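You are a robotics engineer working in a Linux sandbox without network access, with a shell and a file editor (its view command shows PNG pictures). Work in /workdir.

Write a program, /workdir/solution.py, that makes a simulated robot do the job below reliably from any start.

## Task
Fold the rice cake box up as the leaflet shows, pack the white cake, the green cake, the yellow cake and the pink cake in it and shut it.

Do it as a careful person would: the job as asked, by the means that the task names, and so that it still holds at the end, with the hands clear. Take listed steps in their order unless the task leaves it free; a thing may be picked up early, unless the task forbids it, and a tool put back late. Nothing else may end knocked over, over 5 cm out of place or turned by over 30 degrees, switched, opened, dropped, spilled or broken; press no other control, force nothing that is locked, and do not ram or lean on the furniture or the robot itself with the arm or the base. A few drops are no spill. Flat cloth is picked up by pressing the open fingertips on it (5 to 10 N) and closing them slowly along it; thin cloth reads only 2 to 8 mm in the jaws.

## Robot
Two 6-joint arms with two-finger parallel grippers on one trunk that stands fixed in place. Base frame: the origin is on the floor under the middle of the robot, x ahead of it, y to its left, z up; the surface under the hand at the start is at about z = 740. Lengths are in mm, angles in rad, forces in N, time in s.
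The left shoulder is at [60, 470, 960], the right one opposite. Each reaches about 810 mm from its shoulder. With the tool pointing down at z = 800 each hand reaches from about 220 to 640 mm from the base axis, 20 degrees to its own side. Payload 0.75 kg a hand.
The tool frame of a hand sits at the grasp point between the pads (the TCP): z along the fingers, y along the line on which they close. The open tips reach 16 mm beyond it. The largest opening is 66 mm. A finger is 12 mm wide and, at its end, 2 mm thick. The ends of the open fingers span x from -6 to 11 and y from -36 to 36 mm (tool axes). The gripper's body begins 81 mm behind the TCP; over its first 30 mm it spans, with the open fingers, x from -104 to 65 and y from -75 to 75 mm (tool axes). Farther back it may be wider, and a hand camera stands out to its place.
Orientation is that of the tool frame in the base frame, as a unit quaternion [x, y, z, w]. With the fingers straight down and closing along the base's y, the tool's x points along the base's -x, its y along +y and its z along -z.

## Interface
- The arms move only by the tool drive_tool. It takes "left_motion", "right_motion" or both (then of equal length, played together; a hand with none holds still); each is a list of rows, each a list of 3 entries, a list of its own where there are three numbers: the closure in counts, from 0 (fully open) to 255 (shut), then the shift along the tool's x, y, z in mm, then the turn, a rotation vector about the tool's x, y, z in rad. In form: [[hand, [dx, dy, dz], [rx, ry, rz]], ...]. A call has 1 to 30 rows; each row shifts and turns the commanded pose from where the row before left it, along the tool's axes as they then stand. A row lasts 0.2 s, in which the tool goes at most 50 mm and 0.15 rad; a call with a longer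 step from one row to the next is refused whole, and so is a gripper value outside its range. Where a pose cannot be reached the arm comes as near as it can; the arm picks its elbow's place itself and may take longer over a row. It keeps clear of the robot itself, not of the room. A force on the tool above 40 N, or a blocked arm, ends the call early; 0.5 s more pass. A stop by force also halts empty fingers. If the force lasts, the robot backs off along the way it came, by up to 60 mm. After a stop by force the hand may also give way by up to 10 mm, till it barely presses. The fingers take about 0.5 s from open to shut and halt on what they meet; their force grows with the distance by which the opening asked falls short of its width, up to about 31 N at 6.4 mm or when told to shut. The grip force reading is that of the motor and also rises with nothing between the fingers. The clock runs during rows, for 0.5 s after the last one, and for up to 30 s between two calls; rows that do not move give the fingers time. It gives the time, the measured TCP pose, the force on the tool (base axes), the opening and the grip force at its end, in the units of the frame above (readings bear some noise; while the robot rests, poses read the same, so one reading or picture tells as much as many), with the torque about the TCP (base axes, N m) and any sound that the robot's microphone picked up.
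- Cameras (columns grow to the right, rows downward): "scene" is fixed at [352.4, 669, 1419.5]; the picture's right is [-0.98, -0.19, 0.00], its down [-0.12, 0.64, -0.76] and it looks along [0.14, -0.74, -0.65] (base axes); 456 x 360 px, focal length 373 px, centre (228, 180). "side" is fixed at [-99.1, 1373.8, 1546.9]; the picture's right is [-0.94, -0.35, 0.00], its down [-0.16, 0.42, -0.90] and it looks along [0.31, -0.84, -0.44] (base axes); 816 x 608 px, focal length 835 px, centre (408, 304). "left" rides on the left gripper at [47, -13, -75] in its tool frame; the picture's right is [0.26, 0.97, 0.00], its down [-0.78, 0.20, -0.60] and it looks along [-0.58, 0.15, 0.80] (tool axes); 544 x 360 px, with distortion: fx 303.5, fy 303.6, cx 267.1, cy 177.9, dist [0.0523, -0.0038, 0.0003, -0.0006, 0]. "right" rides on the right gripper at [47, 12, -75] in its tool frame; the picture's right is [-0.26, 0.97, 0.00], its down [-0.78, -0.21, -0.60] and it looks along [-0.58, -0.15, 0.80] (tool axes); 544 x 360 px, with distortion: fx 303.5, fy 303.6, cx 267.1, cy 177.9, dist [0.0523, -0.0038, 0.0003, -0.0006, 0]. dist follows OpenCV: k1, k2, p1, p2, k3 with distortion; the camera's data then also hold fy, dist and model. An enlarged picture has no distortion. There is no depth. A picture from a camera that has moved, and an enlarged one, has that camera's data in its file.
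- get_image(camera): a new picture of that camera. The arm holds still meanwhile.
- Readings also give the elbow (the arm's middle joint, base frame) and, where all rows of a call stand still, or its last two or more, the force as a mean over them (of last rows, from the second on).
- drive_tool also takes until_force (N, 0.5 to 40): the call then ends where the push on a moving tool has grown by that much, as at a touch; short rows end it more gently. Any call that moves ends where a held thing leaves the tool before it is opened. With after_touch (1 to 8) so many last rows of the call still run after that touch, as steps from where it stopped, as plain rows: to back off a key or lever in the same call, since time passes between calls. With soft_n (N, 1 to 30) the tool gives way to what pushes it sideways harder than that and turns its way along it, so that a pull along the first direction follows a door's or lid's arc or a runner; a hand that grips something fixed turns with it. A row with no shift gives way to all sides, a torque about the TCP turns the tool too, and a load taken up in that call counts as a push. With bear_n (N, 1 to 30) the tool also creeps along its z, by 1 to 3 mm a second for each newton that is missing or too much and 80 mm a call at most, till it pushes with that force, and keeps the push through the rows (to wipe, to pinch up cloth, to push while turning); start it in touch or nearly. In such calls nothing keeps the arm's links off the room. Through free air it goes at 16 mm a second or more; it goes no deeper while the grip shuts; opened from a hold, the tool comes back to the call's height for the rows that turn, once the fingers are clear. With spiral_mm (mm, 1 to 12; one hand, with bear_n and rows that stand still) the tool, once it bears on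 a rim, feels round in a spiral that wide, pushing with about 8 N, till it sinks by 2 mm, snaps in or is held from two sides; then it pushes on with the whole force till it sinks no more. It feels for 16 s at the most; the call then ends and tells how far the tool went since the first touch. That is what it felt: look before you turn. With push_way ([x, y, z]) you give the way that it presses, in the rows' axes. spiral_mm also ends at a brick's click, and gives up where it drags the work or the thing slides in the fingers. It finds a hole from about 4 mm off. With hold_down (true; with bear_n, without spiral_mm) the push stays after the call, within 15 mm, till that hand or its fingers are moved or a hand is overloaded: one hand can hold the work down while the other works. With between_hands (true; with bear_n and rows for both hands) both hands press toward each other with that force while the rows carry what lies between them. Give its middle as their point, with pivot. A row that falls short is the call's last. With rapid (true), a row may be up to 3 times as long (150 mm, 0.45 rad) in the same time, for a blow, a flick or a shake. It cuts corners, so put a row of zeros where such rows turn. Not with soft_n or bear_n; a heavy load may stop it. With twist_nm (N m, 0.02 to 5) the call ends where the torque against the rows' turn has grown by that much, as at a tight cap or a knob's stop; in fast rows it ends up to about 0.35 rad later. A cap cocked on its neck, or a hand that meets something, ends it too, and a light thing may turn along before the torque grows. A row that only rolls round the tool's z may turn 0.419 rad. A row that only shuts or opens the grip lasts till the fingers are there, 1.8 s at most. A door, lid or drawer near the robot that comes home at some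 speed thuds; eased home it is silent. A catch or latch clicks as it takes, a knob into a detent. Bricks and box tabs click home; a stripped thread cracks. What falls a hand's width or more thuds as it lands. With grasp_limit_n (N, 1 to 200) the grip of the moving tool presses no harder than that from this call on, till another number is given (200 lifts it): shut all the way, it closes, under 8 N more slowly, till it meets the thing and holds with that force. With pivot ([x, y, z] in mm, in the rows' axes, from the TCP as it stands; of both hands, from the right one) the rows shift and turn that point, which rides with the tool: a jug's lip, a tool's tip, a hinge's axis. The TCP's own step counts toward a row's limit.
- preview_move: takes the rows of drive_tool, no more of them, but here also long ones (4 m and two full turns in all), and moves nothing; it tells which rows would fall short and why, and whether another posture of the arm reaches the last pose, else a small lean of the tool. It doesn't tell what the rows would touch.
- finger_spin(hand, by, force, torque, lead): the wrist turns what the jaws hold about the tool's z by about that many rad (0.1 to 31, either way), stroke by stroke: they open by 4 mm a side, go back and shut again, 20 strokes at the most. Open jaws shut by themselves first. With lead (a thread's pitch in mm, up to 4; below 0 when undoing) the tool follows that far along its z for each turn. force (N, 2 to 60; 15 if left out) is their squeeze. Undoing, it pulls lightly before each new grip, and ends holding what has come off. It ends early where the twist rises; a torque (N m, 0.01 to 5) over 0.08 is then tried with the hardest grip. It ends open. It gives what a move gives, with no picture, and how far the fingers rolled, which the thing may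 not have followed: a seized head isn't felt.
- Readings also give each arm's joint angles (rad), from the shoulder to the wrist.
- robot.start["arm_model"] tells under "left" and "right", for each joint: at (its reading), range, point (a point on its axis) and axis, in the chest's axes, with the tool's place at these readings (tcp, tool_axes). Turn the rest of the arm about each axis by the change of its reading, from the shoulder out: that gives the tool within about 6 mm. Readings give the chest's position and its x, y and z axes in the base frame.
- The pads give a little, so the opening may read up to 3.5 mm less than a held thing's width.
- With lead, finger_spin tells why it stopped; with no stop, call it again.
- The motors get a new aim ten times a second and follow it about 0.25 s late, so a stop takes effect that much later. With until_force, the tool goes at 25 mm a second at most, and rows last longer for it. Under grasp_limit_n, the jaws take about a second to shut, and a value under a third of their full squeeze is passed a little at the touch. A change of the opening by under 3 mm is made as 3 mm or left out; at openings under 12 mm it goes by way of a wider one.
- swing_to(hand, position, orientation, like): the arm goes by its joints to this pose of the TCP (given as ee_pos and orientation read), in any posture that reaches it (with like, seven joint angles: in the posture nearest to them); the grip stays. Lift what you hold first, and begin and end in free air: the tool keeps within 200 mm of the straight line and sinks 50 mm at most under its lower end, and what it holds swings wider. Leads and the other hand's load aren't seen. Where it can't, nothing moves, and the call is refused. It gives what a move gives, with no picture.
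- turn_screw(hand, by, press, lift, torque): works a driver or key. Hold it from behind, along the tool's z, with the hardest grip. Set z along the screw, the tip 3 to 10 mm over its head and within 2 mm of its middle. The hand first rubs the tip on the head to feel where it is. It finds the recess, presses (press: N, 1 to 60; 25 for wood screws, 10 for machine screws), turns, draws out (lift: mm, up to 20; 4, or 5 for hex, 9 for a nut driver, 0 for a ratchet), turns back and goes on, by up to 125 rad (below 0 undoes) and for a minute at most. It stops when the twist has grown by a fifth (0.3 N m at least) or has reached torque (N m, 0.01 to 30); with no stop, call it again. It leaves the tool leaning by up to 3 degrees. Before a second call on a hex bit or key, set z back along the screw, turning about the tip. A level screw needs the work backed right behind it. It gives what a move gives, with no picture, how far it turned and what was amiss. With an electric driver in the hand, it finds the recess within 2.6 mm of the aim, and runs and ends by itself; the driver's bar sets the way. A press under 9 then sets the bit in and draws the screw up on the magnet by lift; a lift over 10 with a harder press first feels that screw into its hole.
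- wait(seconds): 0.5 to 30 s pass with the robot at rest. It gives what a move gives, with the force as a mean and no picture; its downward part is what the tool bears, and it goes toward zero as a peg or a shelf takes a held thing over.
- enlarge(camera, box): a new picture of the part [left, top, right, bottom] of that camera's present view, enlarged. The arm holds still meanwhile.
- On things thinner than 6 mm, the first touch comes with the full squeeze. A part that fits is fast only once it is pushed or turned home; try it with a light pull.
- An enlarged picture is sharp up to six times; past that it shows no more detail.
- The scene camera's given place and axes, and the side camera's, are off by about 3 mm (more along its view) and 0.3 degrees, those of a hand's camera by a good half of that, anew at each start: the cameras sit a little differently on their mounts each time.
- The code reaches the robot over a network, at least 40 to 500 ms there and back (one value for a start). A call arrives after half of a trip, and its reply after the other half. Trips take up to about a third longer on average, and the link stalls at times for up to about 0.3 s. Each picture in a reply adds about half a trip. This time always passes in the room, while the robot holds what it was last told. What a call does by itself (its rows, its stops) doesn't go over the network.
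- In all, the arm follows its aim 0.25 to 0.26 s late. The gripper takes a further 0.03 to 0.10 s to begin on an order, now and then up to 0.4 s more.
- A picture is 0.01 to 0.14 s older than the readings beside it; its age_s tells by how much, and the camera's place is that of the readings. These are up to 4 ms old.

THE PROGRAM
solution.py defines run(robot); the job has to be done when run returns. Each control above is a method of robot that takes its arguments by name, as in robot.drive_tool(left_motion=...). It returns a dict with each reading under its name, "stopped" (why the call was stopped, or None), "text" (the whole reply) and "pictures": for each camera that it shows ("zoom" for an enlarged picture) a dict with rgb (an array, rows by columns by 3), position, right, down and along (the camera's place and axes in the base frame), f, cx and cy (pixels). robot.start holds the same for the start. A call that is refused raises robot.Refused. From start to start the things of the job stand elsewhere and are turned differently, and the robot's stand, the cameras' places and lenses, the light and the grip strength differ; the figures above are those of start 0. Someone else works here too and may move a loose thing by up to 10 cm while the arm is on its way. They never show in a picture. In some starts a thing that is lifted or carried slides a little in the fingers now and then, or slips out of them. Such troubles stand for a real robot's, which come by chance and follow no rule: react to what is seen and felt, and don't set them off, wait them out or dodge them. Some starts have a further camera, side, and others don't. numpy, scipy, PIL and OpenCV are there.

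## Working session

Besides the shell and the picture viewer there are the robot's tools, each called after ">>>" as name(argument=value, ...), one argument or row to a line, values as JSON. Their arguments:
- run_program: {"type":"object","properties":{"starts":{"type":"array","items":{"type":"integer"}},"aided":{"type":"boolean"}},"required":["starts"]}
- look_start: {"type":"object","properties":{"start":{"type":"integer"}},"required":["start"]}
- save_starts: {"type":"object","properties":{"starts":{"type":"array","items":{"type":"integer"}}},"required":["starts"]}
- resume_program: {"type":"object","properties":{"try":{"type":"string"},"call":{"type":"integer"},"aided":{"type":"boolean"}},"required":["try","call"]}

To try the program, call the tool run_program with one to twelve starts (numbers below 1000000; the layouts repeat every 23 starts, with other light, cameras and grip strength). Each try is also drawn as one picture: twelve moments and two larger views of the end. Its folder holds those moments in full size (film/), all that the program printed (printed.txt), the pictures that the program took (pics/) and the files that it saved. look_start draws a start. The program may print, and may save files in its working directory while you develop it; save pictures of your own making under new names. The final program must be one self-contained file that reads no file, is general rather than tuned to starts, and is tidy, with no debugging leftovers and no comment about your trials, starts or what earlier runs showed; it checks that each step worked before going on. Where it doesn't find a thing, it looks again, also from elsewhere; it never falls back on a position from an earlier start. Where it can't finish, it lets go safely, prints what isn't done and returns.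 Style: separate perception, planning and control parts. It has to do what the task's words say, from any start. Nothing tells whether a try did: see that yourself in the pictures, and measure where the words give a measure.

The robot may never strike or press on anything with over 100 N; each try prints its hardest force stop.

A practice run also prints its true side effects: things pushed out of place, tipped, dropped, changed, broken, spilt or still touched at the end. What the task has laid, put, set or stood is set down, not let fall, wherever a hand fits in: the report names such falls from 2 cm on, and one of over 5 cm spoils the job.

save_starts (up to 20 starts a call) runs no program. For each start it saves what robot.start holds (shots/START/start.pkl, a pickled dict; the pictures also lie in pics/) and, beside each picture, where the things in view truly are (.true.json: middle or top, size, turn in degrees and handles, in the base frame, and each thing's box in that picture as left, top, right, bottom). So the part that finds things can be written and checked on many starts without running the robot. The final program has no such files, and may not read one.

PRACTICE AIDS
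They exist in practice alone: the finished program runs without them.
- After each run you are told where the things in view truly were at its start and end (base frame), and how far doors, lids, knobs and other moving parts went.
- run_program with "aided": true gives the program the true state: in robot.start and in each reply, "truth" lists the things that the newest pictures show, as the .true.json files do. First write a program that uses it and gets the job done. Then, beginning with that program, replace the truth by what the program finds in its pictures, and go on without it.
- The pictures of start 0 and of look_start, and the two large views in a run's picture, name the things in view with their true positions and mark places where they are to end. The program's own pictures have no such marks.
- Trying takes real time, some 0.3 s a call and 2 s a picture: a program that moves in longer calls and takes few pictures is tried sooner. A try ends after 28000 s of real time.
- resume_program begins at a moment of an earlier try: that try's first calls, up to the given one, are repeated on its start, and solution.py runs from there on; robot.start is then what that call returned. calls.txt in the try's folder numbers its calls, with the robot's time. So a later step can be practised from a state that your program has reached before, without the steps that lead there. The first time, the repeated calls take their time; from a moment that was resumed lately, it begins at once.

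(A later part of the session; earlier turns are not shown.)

>>> run_program(
  starts=[93,94,96,97,100,102,104,107,95,98,101,103],
  aided=true,
)

```text
start 93: the program ran to its end; ended at 363 s after 137 calls; force stops 0; side effects: cake berry was dropped, not set down; pink cake was let fall 6 cm into its place; picture: runs/095_start93/film.png
truly, at the start (base frame, mm): rice cake box middle [379.0, 185.0, 741.0], turned -81.0 degrees; white cake middle [490.0, -224.0, 767.0], turned 96.0 degrees; rice cake box inside top [380.0, 185.0, 743.0], turned -81.0 degrees; green cake middle [477.0, -129.0, 767.0], turned 104.0 degrees; yellow cake middle [395.0, -237.0, 767.0], turned 92.0 degrees; pink cake middle [381.0, -142.0, 767.0], turned 100.0 degrees; rice cake box right front ear middle [290.0, 59.0, 741.0], turned to -0.0 degrees (shut 90.0, open 0.0); rice cake box right side middle [396.0, 75.0, 741.0], turned to 0.0 degrees (shut 90.0, open 0.0); rice cake box front wall middle [274.0, 169.0, 741.0], turned to -0.0 degrees (shut 90.0, open 0.0); cake board middle [436.0, -183.0, 746.0], turned 98.0 degrees; rice cake box wall top middle [246.0, 164.0, 741.0], turned to -0.0 degrees (shut 90.0, open 0.0); rice cake box inner wall middle [219.0, 160.0, 741.0], turned to -0.0 degrees (shut 90.0, open 0.0); rice cake box right back ear middle [500.0, 92.0, 741.0], turned to 0.0 degrees (shut 90.0, open 0.0); rice cake box back wall middle [484.0, 202.0, 741.0], turned to -0.0 degrees (shut 90.0, open 0.0); rice cake box left front ear middle [255.0, 278.0, 741.0], turned to -0.0 degrees (shut 90.0, open 0.0); rice cake box left side middle [362.0, 295.0, 741.0], turned to 0.0 degrees (shut 90.0, open 0.0)
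truly, at the end (base frame, mm): rice cake box middle [379.0, 185.0, 741.0], turned -81.0 degrees; white cake middle [490.0, -224.0, 767.0], turned 96.0 degrees; rice cake box inside top [380.0, 185.0, 743.0], turned -81.0 degrees; green cake middle [475.0, -129.0, 767.0], turned -58.0 degrees; yellow cake middle [395.0, -237.0, 767.0], turned 92.0 degrees; pink cake middle [403.0, -144.0, 767.0], turned 92.0 degrees; cake board middle [436.0, -183.0, 746.0], turned 98.0 degrees; rice cake box left side middle [362.0, 295.0, 741.0], turned to 0.0 degrees (shut 90.0, open 0.0); rice cake box left front ear middle [255.0, 278.0, 741.0], turned to -0.0 degrees (shut 90.0, open 0.0); rice cake box left back ear middle [466.0, 311.0, 741.0], turned to 0.0 degrees (shut 90.0, open 0.0); rice cake box front wall middle [274.0, 169.0, 741.0], turned to -0.0 degrees (shut 90.0, open 0.0); rice cake box wall top middle [246.0, 164.0, 741.0], turned to -0.0 degrees (shut 90.0, open 0.0); rice cake box inner wall middle [219.0, 160.0, 741.0], turned to -0.0 degrees (shut 90.0, open 0.0); rice cake box back wall middle [484.0, 202.0, 741.0], turned to -0.0 degrees (shut 90.0, open 0.0); rice cake box left lid wing middle [571.0, 317.0, 741.0], turned to 0.0 degrees (shut 90.0, open 0.0); rice cake box right side middle [396.0, 75.0, 741.0], turned to 0.0 degrees (shut 90.0, open 0.0)
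truly, parts that move: rice cake box right front ear turns from 90 (shut) to 0 (open) degrees: -0 at the start, -0 to -0 on the way, -0 at the end; rice cake box right side turns from 90 (shut) to 0 (open) degrees: 0 at the start, 0 to 0 on the way, 0 at the end; rice cake box front wall turns from 90 (shut) to 0 (open) degrees: -0 at the start, -0 to -0 on the way, -0 at the end; rice cake box wall top turns from 90 (shut) to 0 (open) degrees: -0 at the start, -0 to -0 on the way, -0 at the end; rice cake box inner wall turns from 90 (shut) to 0 (open) degrees: -0 at the start, -0 to -0 on the way, -0 at the end; rice cake box right back ear turns from 90 (shut) to 0 (open) degrees: 0 at the start, 0 to 0 on the way, 0 at the end; rice cake box back wall turns from 90 (shut) to 0 (open) degrees: -0 at the start, -0 to -0 on the way, -0 at the end; rice cake box left front ear turns from 90 (shut) to 0 (open) degrees: -0 at the start, -0 to -0 on the way, -0 at the end
green flat after 1 true tilt 0
pink flat after 0 true tilt 0

start 94: the program ran to its end; ended at 478 s after 169 calls; force stops 0; side effects: cake pumpkin was dropped, not set down; yellow cake was let fall 6 cm into its place; picture: runs/095_start94/film.png
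truly, at the start (base frame, mm): rice cake box middle [321.0, 239.0, 741.0], turned -89.0 degrees; white cake middle [445.0, -125.0, 767.0], turned 112.0 degrees; rice cake box inside top [323.0, 239.0, 743.0], turned -89.0 degrees; green cake middle [406.0, -37.0, 767.0], turned 120.0 degrees; yellow cake middle [357.0, -164.0, 767.0], turned 108.0 degrees; pink cake middle [318.0, -76.0, 767.0], turned 116.0 degrees; rice cake box left back ear middle [424.0, 352.0, 741.0], turned to 0.0 degrees (shut 90.0, open 0.0); rice cake box back wall middle [427.0, 241.0, 741.0], turned to -0.0 degrees (shut 90.0, open 0.0); rice cake box left side middle [318.0, 350.0, 741.0], turned to 0.0 degrees (shut 90.0, open 0.0); rice cake box left lid wing middle [529.0, 345.0, 741.0], turned to 0.0 degrees (shut 90.0, open 0.0); rice cake box lid middle [528.0, 244.0, 741.0], turned to 0.0 degrees (shut 90.0, open 0.0); rice cake box right back ear middle [429.0, 130.0, 741.0], turned to 0.0 degrees (shut 90.0, open 0.0); rice cake box right side middle [324.0, 127.0, 741.0], turned to 0.0 degrees (shut 90.0, open 0.0); rice cake box front wall middle [215.0, 236.0, 741.0], turned to -0.0 degrees (shut 90.0, open 0.0); rice cake box right lid wing middle [534.0, 143.0, 741.0], turned to 0.0 degrees (shut 90.0, open 0.0); rice cake box left front ear middle [211.0, 347.0, 741.0], turned to -0.0 degrees (shut 90.0, open 0.0)
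truly, at the end (base frame, mm): rice cake box middle [321.0, 239.0, 741.0], turned -89.0 degrees; white cake middle [447.0, -120.0, 767.0], turned 113.0 degrees; rice cake box inside top [323.0, 239.0, 743.0], turned -89.0 degrees; green cake middle [413.0, -43.0, 767.0], turned -139.0 degrees; yellow cake middle [334.0, -157.0, 767.0], turned 69.0 degrees; pink cake middle [320.0, -74.0, 767.0], turned 117.0 degrees; cake board middle [383.0, -97.0, 746.0], turned 115.0 degrees; rice cake box left side middle [318.0, 350.0, 741.0], turned to 0.0 degrees (shut 90.0, open 0.0); rice cake box left front ear middle [211.0, 347.0, 741.0], turned to -0.0 degrees (shut 90.0, open 0.0); rice cake box left back ear middle [424.0, 352.0, 741.0], turned to 0.0 degrees (shut 90.0, open 0.0); rice cake box front wall middle [215.0, 236.0, 741.0], turned to -0.0 degrees (shut 90.0, open 0.0); rice cake box back wall middle [427.0, 241.0, 741.0], turned to -0.0 degrees (shut 90.0, open 0.0); rice cake box wall top middle [187.0, 235.0, 741.0], turned to -0.0 degrees (shut 90.0, open 0.0); rice cake box inner wall middle [159.0, 235.0, 741.0], turned to 0.0 degrees (shut 90.0, open 0.0); rice cake box left lid wing middle [529.0, 345.0, 741.0], turned to 0.0 degrees (shut 90.0, open 0.0); rice cake box right side middle [324.0, 127.0, 741.0], turned to 0.0 degrees (shut 90.0, open 0.0)
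truly, parts that move: rice cake box left back ear turns from 90 (shut) to 0 (open) degrees: 0 at the start, 0 to 0 on the way, 0 at the end; rice cake box back wall turns from 90 (shut) to 0 (open) degrees: -0 at the start, -0 to -0 on the way, -0 at the end; rice cake box left side turns from 90 (shut) to 0 (open) degrees: 0 at the start, 0 to 0 on the way, 0 at the end; rice cake box left lid wing turns from 90 (shut) to 0 (open) degrees: 0 at the start, 0 to 0 on the way, 0 at the end; rice cake box lid turns from 90 (shut) to 0 (open) degrees: 0 at the start, 0 to 0 on the way, 0 at the end; rice cake box right back ear turns from 90 (shut) to 0 (open) degrees: 0 at the start, 0 to 0 on the way, 0 at the end; rice cake box right side turns from 90 (shut) to 0 (open) degrees: 0 at the start, 0 to 0 on the way, 0 at the end; rice cake box front wall turns from 90 (shut) to 0 (open) degrees: -0 at the start, -0 to -0 on the way, -0 at the end
green flat after 2 true tilt 0
yellow flat after 0 true tilt 0

start 96: the program ran to its end; ended at 525 s after 198 calls; force stops 0; side effects: cake plain was dropped, not set down; white cake was let fall 5 cm into its place; picture: runs/095_start96/film.png
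truly, at the start (base frame, mm): rice cake box middle [440.0, 220.0, 741.0], turned -33.0 degrees; white cake middle [457.0, -176.0, 767.0], turned 87.0 degrees; rice cake box inside top [441.0, 222.0, 743.0], turned -33.0 degrees; green cake middle [458.0, -80.0, 767.0], turned 95.0 degrees; yellow cake middle [361.0, -175.0, 767.0], turned 83.0 degrees; pink cake middle [362.0, -79.0, 767.0], turned 91.0 degrees; rice cake box front wall middle [382.0, 131.0, 741.0], turned to -0.0 degrees (shut 90.0, open 0.0); rice cake box left front ear middle [288.0, 191.0, 741.0], turned to -0.0 degrees (shut 90.0, open 0.0); rice cake box wall top middle [367.0, 108.0, 741.0], turned to -0.0 degrees (shut 90.0, open 0.0); rice cake box left side middle [347.0, 281.0, 741.0], turned to 0.0 degrees (shut 90.0, open 0.0); rice cake box inner wall middle [352.0, 85.0, 741.0], turned to -0.0 degrees (shut 90.0, open 0.0); rice cake box right front ear middle [475.0, 70.0, 741.0], turned to -0.0 degrees (shut 90.0, open 0.0); rice cake box right side middle [533.0, 160.0, 741.0], turned to 0.0 degrees (shut 90.0, open 0.0); rice cake box back wall middle [498.0, 310.0, 741.0], turned to -0.0 degrees (shut 90.0, open 0.0); rice cake box left back ear middle [405.0, 369.0, 741.0], turned to 0.0 degrees (shut 90.0, open 0.0); rice cake box right back ear middle [591.0, 249.0, 741.0], turned to 0.0 degrees (shut 90.0, open 0.0)
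truly, at the end (base frame, mm): rice cake box middle [440.0, 220.0, 741.0], turned -33.0 degrees; white cake middle [450.0, -181.0, 776.0], turned 77.0 degrees; rice cake box inside top [441.0, 222.0, 743.0], turned -33.0 degrees; green cake middle [451.0, -79.0, 767.0], turned 166.0 degrees; yellow cake middle [362.0, -178.0, 767.0], turned 85.0 degrees; pink cake middle [363.0, -78.0, 767.0], turned 92.0 degrees; cake board middle [410.0, -128.0, 746.0], turned 89.0 degrees; rice cake box right front ear middle [475.0, 70.0, 741.0], turned to -0.0 degrees (shut 90.0, open 0.0); rice cake box left back ear middle [405.0, 369.0, 741.0], turned to 0.0 degrees (shut 90.0, open 0.0); rice cake box left side middle [347.0, 281.0, 741.0], turned to 0.0 degrees (shut 90.0, open 0.0); rice cake box inner wall middle [352.0, 85.0, 741.0], turned to -0.0 degrees (shut 90.0, open 0.0); rice cake box wall top middle [367.0, 108.0, 741.0], turned to -0.0 degrees (shut 90.0, open 0.0); rice cake box left lid wing middle [470.0, 452.0, 741.0], turned to 0.0 degrees (shut 90.0, open 0.0); rice cake box front wall middle [382.0, 131.0, 741.0], turned to -0.0 degrees (shut 90.0, open 0.0); rice cake box back wall middle [498.0, 310.0, 741.0], turned to -0.0 degrees (shut 90.0, open 0.0); rice cake box left front ear middle [288.0, 191.0, 741.0], turned to -0.0 degrees (shut 90.0, open 0.0)
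truly, parts that move: rice cake box front wall turns from 90 (shut) to 0 (open) degrees: -0 at the start, -0 to -0 on the way, -0 at the end; rice cake box left front ear turns from 90 (shut) to 0 (open) degrees: -0 at the start, -0 to -0 on the way, -0 at the end; rice cake box wall top turns from 90 (shut) to 0 (open) degrees: -0 at the start, -0 to -0 on the way, -0 at the end; rice cake box left side turns from 90 (shut) to 0 (open) degrees: 0 at the start, 0 to 0 on the way, 0 at the end; rice cake box inner wall turns from 90 (shut) to 0 (open) degrees: -0 at the start, -0 to -0 on the way, -0 at the end; rice cake box right front ear turns from 90 (shut) to 0 (open) degrees: -0 at the start, -0 to -0 on the way, -0 at the end; rice cake box right side turns from 90 (shut) to 0 (open) degrees: 0 at the start, 0 to 0 on the way, 0 at the end; rice cake box back wall turns from 90 (shut) to 0 (open) degrees: -0 at the start, -0 to -0 on the way, -0 at the end
white the white cake cannot be found
green flat after 1 true tilt 0

start 97: the program ran to its end; ended at 324 s after 129 calls; force stops 0; side effects: cake plain was dropped, not set down; white cake was let fall 6 cm into its place; picture: runs/095_start97/film.png
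truly, at the start (base frame, mm): rice cake box middle [356.0, 286.0, 741.0], turned -67.0 degrees; white cake middle [457.0, -85.0, 767.0], turned -157.0 degrees; rice cake box inside top [358.0, 287.0, 743.0], turned -67.0 degrees; green cake middle [369.0, -125.0, 767.0], turned -149.0 degrees; yellow cake middle [497.0, -173.0, 767.0], turned -161.0 degrees; pink cake middle [409.0, -212.0, 767.0], turned -153.0 degrees; cake board middle [433.0, -149.0, 746.0], turned -155.0 degrees; rice cake box right front ear middle [300.0, 142.0, 741.0], turned to -0.0 degrees (shut 90.0, open 0.0); rice cake box right side middle [399.0, 184.0, 741.0], turned to 0.0 degrees (shut 90.0, open 0.0); rice cake box front wall middle [258.0, 245.0, 741.0], turned to -0.0 degrees (shut 90.0, open 0.0); rice cake box wall top middle [232.0, 234.0, 741.0], turned to -0.0 degrees (shut 90.0, open 0.0); rice cake box inner wall middle [207.0, 224.0, 741.0], turned to 0.0 degrees (shut 90.0, open 0.0); rice cake box right back ear middle [497.0, 225.0, 741.0], turned to 0.0 degrees (shut 90.0, open 0.0); rice cake box back wall middle [454.0, 328.0, 741.0], turned to -0.0 degrees (shut 90.0, open 0.0); rice cake box left front ear middle [214.0, 347.0, 741.0], turned to -0.0 degrees (shut 90.0, open 0.0); rice cake box left side middle [313.0, 389.0, 741.0], turned to 0.0 degrees (shut 90.0, open 0.0)
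truly, at the end (base frame, mm): rice cake box middle [356.0, 286.0, 741.0], turned -67.0 degrees; white cake middle [466.0, -79.0, 767.0], turned -165.0 degrees; rice cake box inside top [358.0, 287.0, 743.0], turned -67.0 degrees; green cake middle [369.0, -125.0, 767.0], turned -149.0 degrees; yellow cake middle [496.0, -173.0, 767.0], turned -161.0 degrees; pink cake middle [410.0, -213.0, 767.0], turned -113.0 degrees; cake board middle [433.0, -149.0, 746.0], turned -155.0 degrees; rice cake box left side middle [313.0, 389.0, 741.0], turned to 0.0 degrees (shut 90.0, open 0.0); rice cake box left back ear middle [410.0, 430.0, 741.0], turned to 0.0 degrees (shut 90.0, open 0.0); rice cake box left front ear middle [214.0, 347.0, 741.0], turned to -0.0 degrees (shut 90.0, open 0.0); rice cake box back wall middle [454.0, 328.0, 741.0], turned to -0.0 degrees (shut 90.0, open 0.0); rice cake box front wall middle [258.0, 245.0, 741.0], turned to -0.0 degrees (shut 90.0, open 0.0); rice cake box wall top middle [232.0, 234.0, 741.0], turned to -0.0 degrees (shut 90.0, open 0.0); rice cake box left lid wing middle [511.0, 461.0, 741.0], turned to 0.0 degrees (shut 90.0, open 0.0); rice cake box inner wall middle [207.0, 224.0, 741.0], turned to 0.0 degrees (shut 90.0, open 0.0); rice cake box right side middle [399.0, 184.0, 741.0], turned to 0.0 degrees (shut 90.0, open 0.0)
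truly, parts that move: rice cake box right front ear turns from 90 (shut) to 0 (open) degrees: -0 at the start, -0 to -0 on the way, -0 at the end; rice cake box right side turns from 90 (shut) to 0 (open) degrees: 0 at the start, 0 to 0 on the way, 0 at the end; rice cake box front wall turns from 90 (shut) to 0 (open) degrees: -0 at the start, -0 to -0 on the way, -0 at the end; rice cake box wall top turns from 90 (shut) to 0 (open) degrees: -0 at the start, -0 to -0 on the way, -0 at the end; rice cake box inner wall turns from 90 (shut) to 0 (open) degrees: 0 at the start, 0 to 0 on the way, 0 at the end; rice cake box right back ear turns from 90 (shut) to 0 (open) degrees: 0 at the start, 0 to 0 on the way, 0 at the end; rice cake box back wall turns from 90 (shut) to 0 (open) degrees: -0 at the start, -0 to -0 on the way, -0 at the end; rice cake box left front ear turns from 90 (shut) to 0 (open) degrees: -0 at the start, -0 to -0 on the way, -0 at the end
pink flat after 1 true tilt 0
white flat after 0 true tilt 0

start 100: the program ran to its end; ended at 364 s after 137 calls; force stops 0; side effects: cake berry was dropped, not set down; pink cake was let fall 6 cm into its place; picture: runs/095_start100/film.png
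truly, at the start (base frame, mm): rice cake box middle [327.0, 133.0, 741.0], turned -112.0 degrees; white cake middle [409.0, -184.0, 767.0], turned 163.0 degrees; rice cake box inside top [328.0, 132.0, 743.0], turned -112.0 degrees; green cake middle [316.0, -160.0, 767.0], turned 171.0 degrees; yellow cake middle [385.0, -277.0, 767.0], turned 159.0 degrees; pink cake middle [292.0, -253.0, 767.0], turned 167.0 degrees; cake board middle [351.0, -219.0, 746.0], turned 165.0 degrees; rice cake box right side middle [285.0, 30.0, 741.0], turned to 0.0 degrees (shut 90.0, open 0.0); rice cake box right back ear middle [383.0, -10.0, 741.0], turned to 0.0 degrees (shut 90.0, open 0.0); rice cake box back wall middle [425.0, 93.0, 741.0], turned to -0.0 degrees (shut 90.0, open 0.0); rice cake box right front ear middle [185.0, 71.0, 741.0], turned to -0.0 degrees (shut 90.0, open 0.0); rice cake box right lid wing middle [484.0, -40.0, 741.0], turned to 0.0 degrees (shut 90.0, open 0.0); rice cake box front wall middle [228.0, 173.0, 741.0], turned to -0.0 degrees (shut 90.0, open 0.0); rice cake box lid middle [519.0, 55.0, 741.0], turned to 0.0 degrees (shut 90.0, open 0.0); rice cake box left side middle [369.0, 236.0, 741.0], turned to 0.0 degrees (shut 90.0, open 0.0); rice cake box left back ear middle [466.0, 196.0, 741.0], turned to 0.0 degrees (shut 90.0, open 0.0)
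truly, at the end (base frame, mm): rice cake box middle [327.0, 133.0, 741.0], turned -112.0 degrees; white cake middle [409.0, -184.0, 767.0], turned 163.0 degrees; rice cake box inside top [328.0, 132.0, 743.0], turned -112.0 degrees; green cake middle [317.0, -159.0, 767.0], turned -128.0 degrees; yellow cake middle [385.0, -277.0, 767.0], turned 160.0 degrees; pink cake middle [473.0, -286.0, 761.0], turned 165.0 degrees; cake board middle [351.0, -219.0, 746.0], turned 165.0 degrees; rice cake box left front ear middle [269.0, 276.0, 741.0], turned to -0.0 degrees (shut 90.0, open 0.0); rice cake box left side middle [369.0, 236.0, 741.0], turned to 0.0 degrees (shut 90.0, open 0.0); rice cake box right lid wing middle [484.0, -40.0, 741.0], turned to 0.0 degrees (shut 90.0, open 0.0); rice cake box front wall middle [228.0, 173.0, 741.0], turned to -0.0 degrees (shut 90.0, open 0.0); rice cake box wall top middle [202.0, 183.0, 741.0], turned to -0.0 degrees (shut 90.0, open 0.0); rice cake box inner wall middle [177.0, 194.0, 741.0], turned to 0.0 degrees (shut 90.0, open 0.0); rice cake box left back ear middle [466.0, 196.0, 741.0], turned to 0.0 degrees (shut 90.0, open 0.0); rice cake box right back ear middle [383.0, -10.0, 741.0], turned to 0.0 degrees (shut 90.0, open 0.0); rice cake box lid flap middle [608.0, 18.0, 741.0], turned to 0.0 degrees (shut 90.0, open 0.0)
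truly, parts that move: rice cake box right side turns from 90 (shut) to 0 (open) degrees: 0 at the start, 0 to 0 on the way, 0 at the end; rice cake box right back ear turns from 90 (shut) to 0 (open) degrees: 0 at the start, 0 to 0 on the way, 0 at the end; rice cake box back wall turns from 90 (shut) to 0 (open) degrees: -0 at the start, -0 to -0 on the way, -0 at the end; rice cake box right front ear turns from 90 (shut) to 0 (open) degrees: -0 at the start, -0 to -0 on the way, -0 at the end; rice cake box right lid wing turns from 90 (shut) to 0 (open) degrees: 0 at the start, 0 to 0 on the way, 0 at the end; rice cake box front wall turns from 90 (shut) to 0 (open) degrees: -0 at the start, -0 to -0 on the way, -0 at the end; rice cake box lid turns from 90 (shut) to 0 (open) degrees: 0 at the start, 0 to 0 on the way, 0 at the end; rice cake box left side turns from 90 (shut) to 0 (open) degrees: 0 at the start, 0 to 0 on the way, 0 at the end
green flat after 1 true tilt 0
pink flat after 0 true tilt 15

start 102: the program ran to its end; ended at 1123 s after 448 calls; force stops 0; side effects: none; picture: runs/095_start102/film.png
truly, at the start (base frame, mm): rice cake box middle [405.0, 295.0, 741.0], turned -65.0 degrees; white cake middle [529.0, -86.0, 767.0], turned 143.0 degrees; rice cake box inside top [406.0, 296.0, 743.0], turned -65.0 degrees; green cake middle [451.0, -30.0, 767.0], turned 151.0 degrees; yellow cake middle [474.0, -164.0, 767.0], turned 139.0 degrees; pink cake middle [396.0, -109.0, 767.0], turned 147.0 degrees; rice cake box right side middle [452.0, 194.0, 741.0], turned to 0.0 degrees (shut 90.0, open 0.0); rice cake box front wall middle [308.0, 250.0, 741.0], turned to -0.0 degrees (shut 90.0, open 0.0);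 rice cake box right front ear middle [354.0, 149.0, 741.0], turned to -0.0 degrees (shut 90.0, open 0.0); rice cake box wall top middle [283.0, 238.0, 741.0], turned to -0.0 degrees (shut 90.0, open 0.0); rice cake box back wall middle [501.0, 340.0, 741.0], turned to -0.0 degrees (shut 90.0, open 0.0); rice cake box inner wall middle [258.0, 227.0, 741.0], turned to 0.0 degrees (shut 90.0, open 0.0); rice cake box right back ear middle [547.0, 239.0, 741.0], turned to 0.0 degrees (shut 90.0, open 0.0); rice cake box left side middle [358.0, 396.0, 741.0], turned to 0.0 degrees (shut 90.0, open 0.0); cake board middle [462.0, -97.0, 746.0], turned 145.0 degrees; rice cake box left front ear middle [260.0, 350.0, 741.0], turned to -0.0 degrees (shut 90.0, open 0.0)
truly, at the end (base frame, mm): rice cake box middle [405.0, 295.0, 741.0], turned -65.0 degrees; white cake middle [532.0, -83.0, 776.0], turned 124.0 degrees; rice cake box inside top [406.0, 296.0, 743.0], turned -65.0 degrees; green cake middle [436.0, -20.0, 767.0], turned 159.0 degrees; yellow cake middle [474.0, -164.0, 767.0], turned 139.0 degrees; pink cake middle [396.0, -109.0, 767.0], turned 147.0 degrees; cake board middle [462.0, -97.0, 746.0], turned 145.0 degrees; rice cake box left side middle [358.0, 396.0, 741.0], turned to 0.0 degrees (shut 90.0, open 0.0); rice cake box left front ear middle [260.0, 350.0, 741.0], turned to -0.0 degrees (shut 90.0, open 0.0); rice cake box left back ear middle [453.0, 440.0, 741.0], turned to 0.0 degrees (shut 90.0, open 0.0); rice cake box front wall middle [308.0, 250.0, 741.0], turned to -0.0 degrees (shut 90.0, open 0.0); rice cake box wall top middle [283.0, 238.0, 741.0], turned to -0.0 degrees (shut 90.0, open 0.0); rice cake box back wall middle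 [501.0, 340.0, 741.0], turned to -0.0 degrees (shut 90.0, open 0.0); rice cake box right front ear middle [354.0, 149.0, 741.0], turned to -0.0 degrees (shut 90.0, open 0.0); rice cake box inner wall middle [258.0, 227.0, 741.0], turned to 0.0 degrees (shut 90.0, open 0.0); rice cake box right side middle [452.0, 194.0, 741.0], turned to 0.0 degrees (shut 90.0, open 0.0)
truly, parts that move: rice cake box right side turns from 90 (shut) to 0 (open) degrees: 0 at the start, 0 to 0 on the way, 0 at the end; rice cake box front wall turns from 90 (shut) to 0 (open) degrees: -0 at the start, -0 to -0 on the way, -0 at the end; rice cake box right front ear turns from 90 (shut) to 0 (open) degrees: -0 at the start, -0 to -0 on the way, -0 at the end; rice cake box wall top turns from 90 (shut) to 0 (open) degrees: -0 at the start, -0 to -0 on the way, -0 at the end; rice cake box back wall turns from 90 (shut) to 0 (open) degrees: -0 at the start, -0 to -0 on the way, -0 at the end; rice cake box inner wall turns from 90 (shut) to 0 (open) degrees: 0 at the start, 0 to 0 on the way, 0 at the end; rice cake box right back ear turns from 90 (shut) to 0 (open) degrees: 0 at the start, 0 to 0 on the way, 0 at the end; rice cake box left side turns from 90 (shut) to 0 (open) degrees: 0 at the start, 0 to 0 on the way, 0 at the end
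green flat after 2 true tilt 0
white not righted

start 104: the program ran to its end; ended at 465 s after 175 calls; force stops 0; side effects: cake plain was dropped, not set down; white cake was let fall 5 cm into its place; picture: runs/095_start104/film.png
truly, at the start (base frame, mm): rice cake box middle [446.0, 266.0, 741.0], turned -16.0 degrees; white cake middle [464.0, -113.0, 767.0], turned 93.0 degrees; rice cake box inside top [447.0, 268.0, 743.0], turned -16.0 degrees; green cake middle [455.0, -18.0, 767.0], turned 101.0 degrees; yellow cake middle [368.0, -122.0, 767.0], turned 89.0 degrees; pink cake middle [360.0, -26.0, 767.0], turned 97.0 degrees; cake board middle [412.0, -70.0, 746.0], turned 95.0 degrees; rice cake box left side middle [339.0, 296.0, 741.0], turned to 0.0 degrees (shut 90.0, open 0.0); rice cake box back wall middle [475.0, 369.0, 741.0], turned to -0.0 degrees (shut 90.0, open 0.0); rice cake box front wall middle [418.0, 164.0, 741.0], turned to -0.0 degrees (shut 90.0, open 0.0); rice cake box right side middle [553.0, 236.0, 741.0], turned to 0.0 degrees (shut 90.0, open 0.0); rice cake box wall top middle [410.0, 137.0, 741.0], turned to -0.0 degrees (shut 90.0, open 0.0); rice cake box left back ear middle [368.0, 398.0, 741.0], turned to 0.0 degrees (shut 90.0, open 0.0); rice cake box left front ear middle [311.0, 193.0, 741.0], turned to -0.0 degrees (shut 90.0, open 0.0); rice cake box inner wall middle [403.0, 111.0, 741.0], turned to -0.0 degrees (shut 90.0, open 0.0); rice cake box right back ear middle [582.0, 338.0, 741.0], turned to 0.0 degrees (shut 90.0, open 0.0)
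truly, at the end (base frame, mm): rice cake box middle [446.0, 266.0, 741.0], turned -16.0 degrees; white cake middle [469.0, -93.0, 767.0], turned 78.0 degrees; rice cake box inside top [447.0, 268.0, 743.0], turned -16.0 degrees; green cake middle [455.0, -18.0, 767.0], turned 101.0 degrees; yellow cake middle [369.0, -122.0, 767.0], turned 88.0 degrees; pink cake middle [365.0, -27.0, 767.0], turned 156.0 degrees; cake board middle [412.0, -70.0, 746.0], turned 95.0 degrees; rice cake box left back ear middle [368.0, 398.0, 741.0], turned to 0.0 degrees (shut 90.0, open 0.0); rice cake box left side middle [339.0, 296.0, 741.0], turned to 0.0 degrees (shut 90.0, open 0.0); rice cake box left lid wing middle [406.0, 496.0, 741.0], turned to 0.0 degrees (shut 90.0, open 0.0); rice cake box back wall middle [475.0, 369.0, 741.0], turned to -0.0 degrees (shut 90.0, open 0.0); rice cake box lid middle [502.0, 466.0, 741.0], turned to 0.0 degrees (shut 90.0, open 0.0); rice cake box left front ear middle [311.0, 193.0, 741.0], turned to -0.0 degrees (shut 90.0, open 0.0); rice cake box inner wall middle [403.0, 111.0, 741.0], turned to -0.0 degrees (shut 90.0, open 0.0); rice cake box right front ear middle [524.0, 133.0, 741.0], turned to -0.0 degrees (shut 90.0, open 0.0); rice cake box wall top middle [410.0, 137.0, 741.0], turned to -0.0 degrees (shut 90.0, open 0.0)
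truly, parts that move: rice cake box left side turns from 90 (shut) to 0 (open) degrees: 0 at the start, 0 to 0 on the way, 0 at the end; rice cake box back wall turns from 90 (shut) to 0 (open) degrees: -0 at the start, -0 to -0 on the way, -0 at the end; rice cake box front wall turns from 90 (shut) to 0 (open) degrees: -0 at the start, -0 to -0 on the way, -0 at the end; rice cake box right side turns from 90 (shut) to 0 (open) degrees: 0 at the start, 0 to 0 on the way, 0 at the end; rice cake box wall top turns from 90 (shut) to 0 (open) degrees: -0 at the start, -0 to -0 on the way, -0 at the end; rice cake box left back ear turns from 90 (shut) to 0 (open) degrees: 0 at the start, 0 to 0 on the way, 0 at the end; rice cake box left front ear turns from 90 (shut) to 0 (open) degrees: -0 at the start, -0 to -0 on the way, -0 at the end; rice cake box inner wall turns from 90 (shut) to 0 (open) degrees: -0 at the start, -0 to -0 on the way, -0 at the end
pink flat after 2 true tilt 0
white flat after 0 true tilt 0

start 107: the program ran to its end; ended at 562 s after 190 calls; force stops 0; side effects: cake plain was dropped, not set down; white cake was let fall 6 cm into its place; picture: runs/095_start107/film.png
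truly, at the start (base frame, mm): rice cake box middle [270.0, 175.0, 741.0], turned -70.0 degrees; white cake middle [340.0, -183.0, 767.0], turned -19.0 degrees; rice cake box inside top [272.0, 175.0, 743.0], turned -70.0 degrees; green cake middle [432.0, -212.0, 767.0], turned -11.0 degrees; yellow cake middle [369.0, -92.0, 767.0], turned -23.0 degrees; pink cake middle [461.0, -120.0, 767.0], turned -15.0 degrees; cake board middle [401.0, -152.0, 746.0], turned -17.0 degrees; rice cake box right side middle [308.0, 70.0, 741.0], turned to 0.0 degrees (shut 90.0, open 0.0); rice cake box right back ear middle [407.0, 106.0, 741.0], turned to 0.0 degrees (shut 90.0, open 0.0); rice cake box back wall middle [370.0, 211.0, 741.0], turned to -0.0 degrees (shut 90.0, open 0.0); rice cake box right front ear middle [207.0, 34.0, 741.0], turned to -0.0 degrees (shut 90.0, open 0.0); rice cake box front wall middle [170.0, 139.0, 741.0], turned to -0.0 degrees (shut 90.0, open 0.0); rice cake box right lid wing middle [502.0, 151.0, 741.0], turned to 0.0 degrees (shut 90.0, open 0.0); rice cake box lid middle [465.0, 245.0, 741.0], turned to 0.0 degrees (shut 90.0, open 0.0); rice cake box wall top middle [144.0, 129.0, 741.0], turned to -0.0 degrees (shut 90.0, open 0.0); rice cake box left side middle [232.0, 279.0, 741.0], turned to 0.0 degrees (shut 90.0, open 0.0)
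truly, at the end (base frame, mm): rice cake box middle [270.0, 175.0, 741.0], turned -70.0 degrees; white cake middle [329.0, -205.0, 767.0], turned -32.0 degrees; rice cake box inside top [272.0, 175.0, 743.0], turned -70.0 degrees; green cake middle [431.0, -220.0, 767.0], turned -14.0 degrees; yellow cake middle [383.0, -83.0, 767.0], turned -29.0 degrees; pink cake middle [455.0, -115.0, 767.0], turned -127.0 degrees; cake board middle [401.0, -152.0, 746.0], turned -17.0 degrees; rice cake box left back ear middle [332.0, 315.0, 741.0], turned to 0.0 degrees (shut 90.0, open 0.0); rice cake box left side middle [232.0, 279.0, 741.0], turned to 0.0 degrees (shut 90.0, open 0.0); rice cake box left lid wing middle [434.0, 341.0, 741.0], turned to 0.0 degrees (shut 90.0, open 0.0); rice cake box back wall middle [370.0, 211.0, 741.0], turned to -0.0 degrees (shut 90.0, open 0.0); rice cake box left front ear middle [131.0, 243.0, 741.0], turned to -0.0 degrees (shut 90.0, open 0.0); rice cake box lid middle [465.0, 245.0, 741.0], turned to 0.0 degrees (shut 90.0, open 0.0); rice cake box right front ear middle [207.0, 34.0, 741.0], turned to -0.0 degrees (shut 90.0, open 0.0); rice cake box right side middle [308.0, 70.0, 741.0], turned to 0.0 degrees (shut 90.0, open 0.0); rice cake box front wall middle [170.0, 139.0, 741.0], turned to -0.0 degrees (shut 90.0, open 0.0)
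truly, parts that move: rice cake box right side turns from 90 (shut) to 0 (open) degrees: 0 at the start, 0 to 0 on the way, 0 at the end; rice cake box right back ear turns from 90 (shut) to 0 (open) degrees: 0 at the start, 0 to 0 on the way, 0 at the end; rice cake box back wall turns from 90 (shut) to 0 (open) degrees: -0 at the start, -0 to -0 on the way, -0 at the end; rice cake box right front ear turns from 90 (shut) to 0 (open) degrees: -0 at the start, -0 to -0 on the way, -0 at the end; rice cake box front wall turns from 90 (shut) to 0 (open) degrees: -0 at the start, -0 to -0 on the way, -0 at the end; rice cake box right lid wing turns from 90 (shut) to 0 (open) degrees: 0 at the start, 0 to 0 on the way, 0 at the end; rice cake box lid turns from 90 (shut) to 0 (open) degrees: 0 at the start, 0 to 0 on the way, 0 at the end; rice cake box wall top turns from 90 (shut) to 0 (open) degrees: -0 at the start, -0 to -0 on the way, -0 at the end
pink flat after 3 true tilt 0
white flat after 0 true tilt 0

start 95: the program ran to its end; ended at 450 s after 167 calls; force stops 0; side effects: none; picture: runs/095_start95/film.png
truly, at the start (base frame, mm): rice cake box middle [291.0, 102.0, 741.0], turned -108.0 degrees; white cake middle [434.0, -360.0, 767.0], turned 62.0 degrees; rice cake box inside top [292.0, 101.0, 743.0], turned -108.0 degrees; green cake middle [476.0, -274.0, 767.0], turned 70.0 degrees; yellow cake middle [348.0, -318.0, 767.0], turned 58.0 degrees; pink cake middle [390.0, -232.0, 767.0], turned 66.0 degrees; rice cake box right side middle [256.0, -4.0, 741.0], turned to 0.0 degrees (shut 90.0, open 0.0); rice cake box right back ear middle [356.0, -36.0, 741.0], turned to 0.0 degrees (shut 90.0, open 0.0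); rice cake box back wall middle [392.0, 69.0, 741.0], turned to -0.0 degrees (shut 90.0, open 0.0); rice cake box right front ear middle [154.0, 30.0, 741.0], turned to -0.0 degrees (shut 90.0, open 0.0); rice cake box right lid wing middle [459.0, -60.0, 741.0], turned to 0.0 degrees (shut 90.0, open 0.0); rice cake box front wall middle [190.0, 135.0, 741.0], turned to -0.0 degrees (shut 90.0, open 0.0); rice cake box wall top middle [163.0, 144.0, 741.0], turned to -0.0 degrees (shut 90.0, open 0.0); rice cake box lid middle [487.0, 37.0, 741.0], turned to 0.0 degrees (shut 90.0, open 0.0); rice cake box inner wall middle [137.0, 153.0, 741.0], turned to -0.0 degrees (shut 90.0, open 0.0); rice cake box left side middle [325.0, 208.0, 741.0], turned to 0.0 degrees (shut 90.0, open 0.0)
truly, at the end (base frame, mm): rice cake box middle [291.0, 102.0, 741.0], turned -108.0 degrees; white cake middle [454.0, -374.0, 767.0], turned -132.0 degrees; rice cake box inside top [292.0, 101.0, 743.0], turned -108.0 degrees; green cake middle [476.0, -274.0, 767.0], turned 70.0 degrees; yellow cake middle [348.0, -318.0, 767.0], turned 58.0 degrees; pink cake middle [394.0, -224.0, 767.0], turned -4.0 degrees; cake board middle [412.0, -296.0, 746.0], turned 64.0 degrees; rice cake box left front ear middle [223.0, 241.0, 741.0], turned to -0.0 degrees (shut 90.0, open 0.0); rice cake box left side middle [325.0, 208.0, 741.0], turned to 0.0 degrees (shut 90.0, open 0.0); rice cake box right lid wing middle [459.0, -60.0, 741.0], turned to 0.0 degrees (shut 90.0, open 0.0); rice cake box right back ear middle [356.0, -36.0, 741.0], turned to 0.0 degrees (shut 90.0, open 0.0); rice cake box left back ear middle [426.0, 174.0, 741.0], turned to 0.0 degrees (shut 90.0, open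 0.0); rice cake box front wall middle [190.0, 135.0, 741.0], turned to -0.0 degrees (shut 90.0, open 0.0); rice cake box wall top middle [163.0, 144.0, 741.0], turned to -0.0 degrees (shut 90.0, open 0.0); rice cake box inner wall middle [137.0, 153.0, 741.0], turned to -0.0 degrees (shut 90.0, open 0.0); blue shorts middle [520.0, 542.0, 777.0], its own corners (two of the hem, then the upper outer ends) [[509.0, 496.0, 745.0], [639.0, 505.0, 745.0], [638.0, 609.0, 750.0], [490.0, 635.0, 746.0]], the middle of its top edge [595.0, 562.0, 745.0], 18% lying open
truly, parts that move: rice cake box right side turns from 90 (shut) to 0 (open) degrees: 0 at the start, 0 to 0 on the way, 0 at the end; rice cake box right back ear turns from 90 (shut) to 0 (open) degrees: 0 at the start, 0 to 0 on the way, 0 at the end; rice cake box back wall turns from 90 (shut) to 0 (open) degrees: -0 at the start, -0 to -0 on the way, -0 at the end; rice cake box right front ear turns from 90 (shut) to 0 (open) degrees: -0 at the start, -0 to -0 on the way, -0 at the end; rice cake box right lid wing turns from 90 (shut) to 0 (open) degrees: 0 at the start, 0 to 0 on the way, 0 at the end; rice cake box front wall turns from 90 (shut) to 0 (open) degrees: -0 at the start, -0 to -0 on the way, -0 at the end; rice cake box wall top turns from 90 (shut) to 0 (open) degrees: -0 at the start, -0 to -0 on the way, -0 at the end; rice cake box lid turns from 90 (shut) to 0 (open) degrees: 0 at the start, 0 to 0 on the way, 0 at the end
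white flat after 1 true tilt 0
pink flat after 1 true tilt 0

start 98: the program crashed; ended at 211 s after 63 calls; force stops 0; side effects: none; picture: runs/095_start98/film.png
truly, at the start (base frame, mm): rice cake box middle [338.0, 238.0, 741.0], turned -94.0 degrees; white cake middle [473.0, -109.0, 767.0], turned 137.0 degrees; rice cake box inside top [340.0, 238.0, 743.0], turned -94.0 degrees; green cake middle [400.0, -46.0, 767.0], turned 145.0 degrees; yellow cake middle [410.0, -182.0, 767.0], turned 133.0 degrees; pink cake middle [338.0, -119.0, 767.0], turned 141.0 degrees; rice cake box right side middle [330.0, 127.0, 741.0], turned to 0.0 degrees (shut 90.0, open 0.0); cake board middle [405.0, -114.0, 746.0], turned 139.0 degrees; rice cake box right front ear middle [223.0, 135.0, 741.0], turned to -0.0 degrees (shut 90.0, open 0.0); rice cake box right back ear middle [435.0, 120.0, 741.0], turned to 0.0 degrees (shut 90.0, open 0.0); rice cake box front wall middle [232.0, 245.0, 741.0], turned to -0.0 degrees (shut 90.0, open 0.0); rice cake box back wall middle [444.0, 230.0, 741.0], turned to -0.0 degrees (shut 90.0, open 0.0); rice cake box wall top middle [204.0, 247.0, 741.0], turned to -0.0 degrees (shut 90.0, open 0.0); rice cake box inner wall middle [177.0, 249.0, 741.0], turned to 0.0 degrees (shut 90.0, open 0.0); rice cake box right lid wing middle [541.0, 122.0, 741.0], turned to 0.0 degrees (shut 90.0, open 0.0); rice cake box left side middle [346.0, 349.0, 741.0], turned to 0.0 degrees (shut 90.0, open 0.0)
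truly, at the end (base frame, mm): rice cake box middle [338.0, 238.0, 741.0], turned -94.0 degrees; white cake middle [473.0, -109.0, 767.0], turned 137.0 degrees; rice cake box inside top [340.0, 238.0, 743.0], turned -94.0 degrees; green cake middle [400.0, -46.0, 767.0], turned 145.0 degrees; yellow cake middle [409.0, -181.0, 767.0], turned 131.0 degrees; pink cake middle [338.0, -119.0, 767.0], turned 141.0 degrees; cake board middle [405.0, -114.0, 746.0], turned 139.0 degrees; rice cake box left side middle [346.0, 349.0, 741.0], turned to 0.0 degrees (shut 90.0, open 0.0); rice cake box left front ear middle [238.0, 356.0, 741.0], turned to -0.0 degrees (shut 90.0, open 0.0); rice cake box left back ear middle [451.0, 341.0, 741.0], turned to 0.0 degrees (shut 90.0, open 0.0); rice cake box front wall middle [232.0, 245.0, 741.0], turned to -0.0 degrees (shut 90.0, open 0.0); rice cake box wall top middle [204.0, 247.0, 741.0], turned to -0.0 degrees (shut 90.0, open 0.0); rice cake box right back ear middle [435.0, 120.0, 741.0], turned to 0.0 degrees (shut 90.0, open 0.0); rice cake box inner wall middle [177.0, 249.0, 741.0], turned to 0.0 degrees (shut 90.0, open 0.0); rice cake box back wall middle [444.0, 230.0, 741.0], turned to -0.0 degrees (shut 90.0, open 0.0); rice cake box right side middle [330.0, 127.0, 741.0], turned to 0.0 degrees (shut 90.0, open 0.0)
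truly, parts that move: rice cake box right side turns from 90 (shut) to 0 (open) degrees: 0 at the start, 0 to 0 on the way, 0 at the end; rice cake box right front ear turns from 90 (shut) to 0 (open) degrees: -0 at the start, -0 to -0 on the way, -0 at the end; rice cake box right back ear turns from 90 (shut) to 0 (open) degrees: 0 at the start, 0 to 0 on the way, 0 at the end; rice cake box front wall turns from 90 (shut) to 0 (open) degrees: -0 at the start, -0 to -0 on the way, -0 at the end; rice cake box back wall turns from 90 (shut) to 0 (open) degrees: -0 at the start, -0 to -0 on the way, -0 at the end; rice cake box wall top turns from 90 (shut) to 0 (open) degrees: -0 at the start, -0 to -0 on the way, -0 at the end; rice cake box inner wall turns from 90 (shut) to 0 (open) degrees: 0 at the start, 0 to 0 on the way, 0 at the end; rice cake box right lid wing turns from 90 (shut) to 0 (open) degrees: 0 at the start, 0 to 0 on the way, 0 at the end
Traceback (most recent call last):
  File "solution.py", line 3, in run
    def run(robot): exp3.rescues(robot)
                    ~~~~~~~~~~~~^^^^^^^
  File "/workdir/dev/exp3.py", line 43, in rescues
    if drop(job,a,job.cakes[b],rng,rng.choice(['stack','lean','lean'])): recover(job,a)
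       ~~~~^^^^^^^^^^^^^^^^^^^^^^^^^^^^^^^^^^^^^^^^^^^^^^^^^^^^^^^^^^^^
  File "/workdir/dev/exp3.py", line 16, in drop
    if not (job.look_closely(name,way,True) and job.pick_up(name,way)): return False
                                                ~~~~~~~~~~~^^^^^^^^^^
  File "/workdir/dev/program.py", line 2443, in pick_up
    hand.go(lifted._replace(gap=0.0), step=20, laden=True)
    ~~~~~~~^^^^^^^^^^^^^^^^^^^^^^^^^^^^^^^^^^^^^^^^^^^^^^^
  File "/workdir/dev/program.py", line 1708, in go
    drive({self: aims}, **options)
    ~~~~~^^^^^^^^^^^^^^^^^^^^^^^^^
  File "/workdir/dev/program.py", line 1792, in drive
    raise Stopped(stop) if reply["stopped"] else OutOfReach(stop)
program.Stopped: stopped in row 3 (right hand): the held thing left the tool; the commanded pose is now the measured one

start 101: the program ran to its end; ended at 530 s after 192 calls; force stops 0; side effects: none; picture: runs/095_start101/film.png
truly, at the start (base frame, mm): rice cake box middle [269.0, 150.0, 741.0], turned -108.0 degrees; white cake middle [475.0, -230.0, 767.0], turned 82.0 degrees; rice cake box inside top [271.0, 149.0, 743.0], turned -108.0 degrees; green cake middle [485.0, -134.0, 767.0], turned 90.0 degrees; yellow cake middle [379.0, -220.0, 767.0], turned 78.0 degrees; pink cake middle [389.0, -124.0, 767.0], turned 86.0 degrees; cake board middle [432.0, -177.0, 746.0], turned 84.0 degrees; rice cake box right lid wing middle [439.0, -10.0, 741.0], turned to 0.0 degrees (shut 90.0, open 0.0); rice cake box back wall middle [371.0, 118.0, 741.0], turned to -0.0 degrees (shut 90.0, open 0.0); rice cake box right back ear middle [336.0, 12.0, 741.0], turned to 0.0 degrees (shut 90.0, open 0.0); rice cake box right side middle [236.0, 44.0, 741.0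], turned to 0.0 degrees (shut 90.0, open 0.0); rice cake box left back ear middle [403.0, 224.0, 741.0], turned to 0.0 degrees (shut 90.0, open 0.0); rice cake box lid middle [467.0, 87.0, 741.0], turned to 0.0 degrees (shut 90.0, open 0.0); rice cake box left side middle [303.0, 256.0, 741.0], turned to 0.0 degrees (shut 90.0, open 0.0); rice cake box front wall middle [168.0, 182.0, 741.0], turned to -0.0 degrees (shut 90.0, open 0.0); rice cake box left lid wing middle [500.0, 182.0, 741.0], turned to 0.0 degrees (shut 90.0, open 0.0)
truly, at the end (base frame, mm): rice cake box middle [269.0, 150.0, 741.0], turned -108.0 degrees; white cake middle [478.0, -229.0, 767.0], turned -133.0 degrees; rice cake box inside top [271.0, 149.0, 743.0], turned -108.0 degrees; green cake middle [486.0, -134.0, 767.0], turned 90.0 degrees; yellow cake middle [380.0, -220.0, 767.0], turned 78.0 degrees; pink cake middle [385.0, -126.0, 767.0], turned -142.0 degrees; cake board middle [432.0, -177.0, 746.0], turned 84.0 degrees; rice cake box left side middle [303.0, 256.0, 741.0], turned to 0.0 degrees (shut 90.0, open 0.0); rice cake box left front ear middle [200.0, 288.0, 741.0], turned to -0.0 degrees (shut 90.0, open 0.0); rice cake box right lid wing middle [439.0, -10.0, 741.0], turned to 0.0 degrees (shut 90.0, open 0.0); rice cake box right back ear middle [336.0, 12.0, 741.0], turned to 0.0 degrees (shut 90.0, open 0.0); rice cake box left back ear middle [403.0, 224.0, 741.0], turned to 0.0 degrees (shut 90.0, open 0.0); rice cake box front wall middle [168.0, 182.0, 741.0], turned to -0.0 degrees (shut 90.0, open 0.0); rice cake box lid middle [467.0, 87.0, 741.0], turned to 0.0 degrees (shut 90.0, open 0.0); rice cake box lid flap middle [559.0, 58.0, 741.0], turned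 to 0.0 degrees (shut 90.0, open 0.0); rice cake box back wall middle [371.0, 118.0, 741.0], turned to -0.0 degrees (shut 90.0, open 0.0)
truly, parts that move: rice cake box right lid wing turns from 90 (shut) to 0 (open) degrees: 0 at the start, 0 to 0 on the way, 0 at the end; rice cake box back wall turns from 90 (shut) to 0 (open) degrees: -0 at the start, -0 to -0 on the way, -0 at the end; rice cake box right back ear turns from 90 (shut) to 0 (open) degrees: 0 at the start, 0 to 0 on the way, 0 at the end; rice cake box right side turns from 90 (shut) to 0 (open) degrees: 0 at the start, 0 to 0 on the way, 0 at the end; rice cake box left back ear turns from 90 (shut) to 0 (open) degrees: 0 at the start, 0 to 0 on the way, 0 at the end; rice cake box lid turns from 90 (shut) to 0 (open) degrees: 0 at the start, 0 to 0 on the way, 0 at the end; rice cake box left side turns from 90 (shut) to 0 (open) degrees: 0 at the start, 0 to 0 on the way, 0 at the end; rice cake box front wall turns from 90 (shut) to 0 (open) degrees: -0 at the start, -0 to -0 on the way, -0 at the end
white flat after 2 true tilt 0
pink flat after 1 true tilt 0

start 103: the program ran to its end; ended at 416 s after 163 calls; force stops 0; side effects: none; picture: runs/095_start103/film.png
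truly, at the start (base frame, mm): rice cake box middle [291.0, 197.0, 741.0], turned -69.0 degrees; white cake middle [419.0, -182.0, 767.0], turned 32.0 degrees; rice cake box inside top [292.0, 197.0, 743.0], turned -69.0 degrees; green cake middle [499.0, -128.0, 767.0], turned 40.0 degrees; yellow cake middle [365.0, -102.0, 767.0], turned 28.0 degrees; pink cake middle [445.0, -48.0, 767.0], turned 36.0 degrees; cake board middle [432.0, -115.0, 746.0], turned 34.0 degrees; rice cake box back wall middle [390.0, 234.0, 741.0], turned to -0.0 degrees (shut 90.0, open 0.0); rice cake box lid middle [484.0, 270.0, 741.0], turned to 0.0 degrees (shut 90.0, open 0.0); rice cake box left back ear middle [350.0, 338.0, 741.0], turned to 0.0 degrees (shut 90.0, open 0.0); rice cake box right back ear middle [429.0, 130.0, 741.0], turned to 0.0 degrees (shut 90.0, open 0.0); rice cake box left lid wing middle [452.0, 365.0, 741.0], turned to 0.0 degrees (shut 90.0, open 0.0); rice cake box right lid wing middle [523.0, 177.0, 741.0], turned to 0.0 degrees (shut 90.0, open 0.0); rice cake box left side middle [251.0, 301.0, 741.0], turned to 0.0 degrees (shut 90.0, open 0.0); rice cake box right side middle [330.0, 93.0, 741.0], turned to 0.0 degrees (shut 90.0, open 0.0); rice cake box lid flap middle [575.0, 304.0, 741.0], turned to 0.0 degrees (shut 90.0, open 0.0)
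truly, at the end (base frame, mm): rice cake box middle [291.0, 197.0, 741.0], turned -69.0 degrees; white cake middle [419.0, -182.0, 767.0], turned 32.0 degrees; rice cake box inside top [292.0, 197.0, 743.0], turned -69.0 degrees; green cake middle [499.0, -128.0, 767.0], turned 40.0 degrees; yellow cake middle [364.0, -99.0, 767.0], turned -41.0 degrees; pink cake middle [447.0, -46.0, 767.0], turned 76.0 degrees; cake board middle [432.0, -115.0, 746.0], turned 34.0 degrees; rice cake box left back ear middle [350.0, 338.0, 741.0], turned to 0.0 degrees (shut 90.0, open 0.0); rice cake box left side middle [251.0, 301.0, 741.0], turned to 0.0 degrees (shut 90.0, open 0.0); rice cake box left lid wing middle [452.0, 365.0, 741.0], turned to 0.0 degrees (shut 90.0, open 0.0); rice cake box back wall middle [390.0, 234.0, 741.0], turned to -0.0 degrees (shut 90.0, open 0.0); rice cake box right side middle [330.0, 93.0, 741.0], turned to 0.0 degrees (shut 90.0, open 0.0); rice cake box left front ear middle [151.0, 263.0, 741.0], turned to -0.0 degrees (shut 90.0, open 0.0); rice cake box right front ear middle [229.0, 55.0, 741.0], turned to -0.0 degrees (shut 90.0, open 0.0); rice cake box lid middle [484.0, 270.0, 741.0], turned to 0.0 degrees (shut 90.0, open 0.0); rice cake box right back ear middle [429.0, 130.0, 741.0], turned to 0.0 degrees (shut 90.0, open 0.0)
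truly, parts that move: rice cake box back wall turns from 90 (shut) to 0 (open) degrees: -0 at the start, -0 to -0 on the way, -0 at the end; rice cake box lid turns from 90 (shut) to 0 (open) degrees: 0 at the start, 0 to 0 on the way, 0 at the end; rice cake box left back ear turns from 90 (shut) to 0 (open) degrees: 0 at the start, 0 to 0 on the way, 0 at the end; rice cake box right back ear turns from 90 (shut) to 0 (open) degrees: 0 at the start, 0 to 0 on the way, 0 at the end; rice cake box left lid wing turns from 90 (shut) to 0 (open) degrees: 0 at the start, 0 to 0 on the way, 0 at the end; rice cake box right lid wing turns from 90 (shut) to 0 (open) degrees: 0 at the start, 0 to 0 on the way, 0 at the end; rice cake box left side turns from 90 (shut) to 0 (open) degrees: 0 at the start, 0 to 0 on the way, 0 at the end; rice cake box right side turns from 90 (shut) to 0 (open) degrees: 0 at the start, 0 to 0 on the way, 0 at the end
pink flat after 1 true tilt 0
yellow flat after 1 true tilt 0
```

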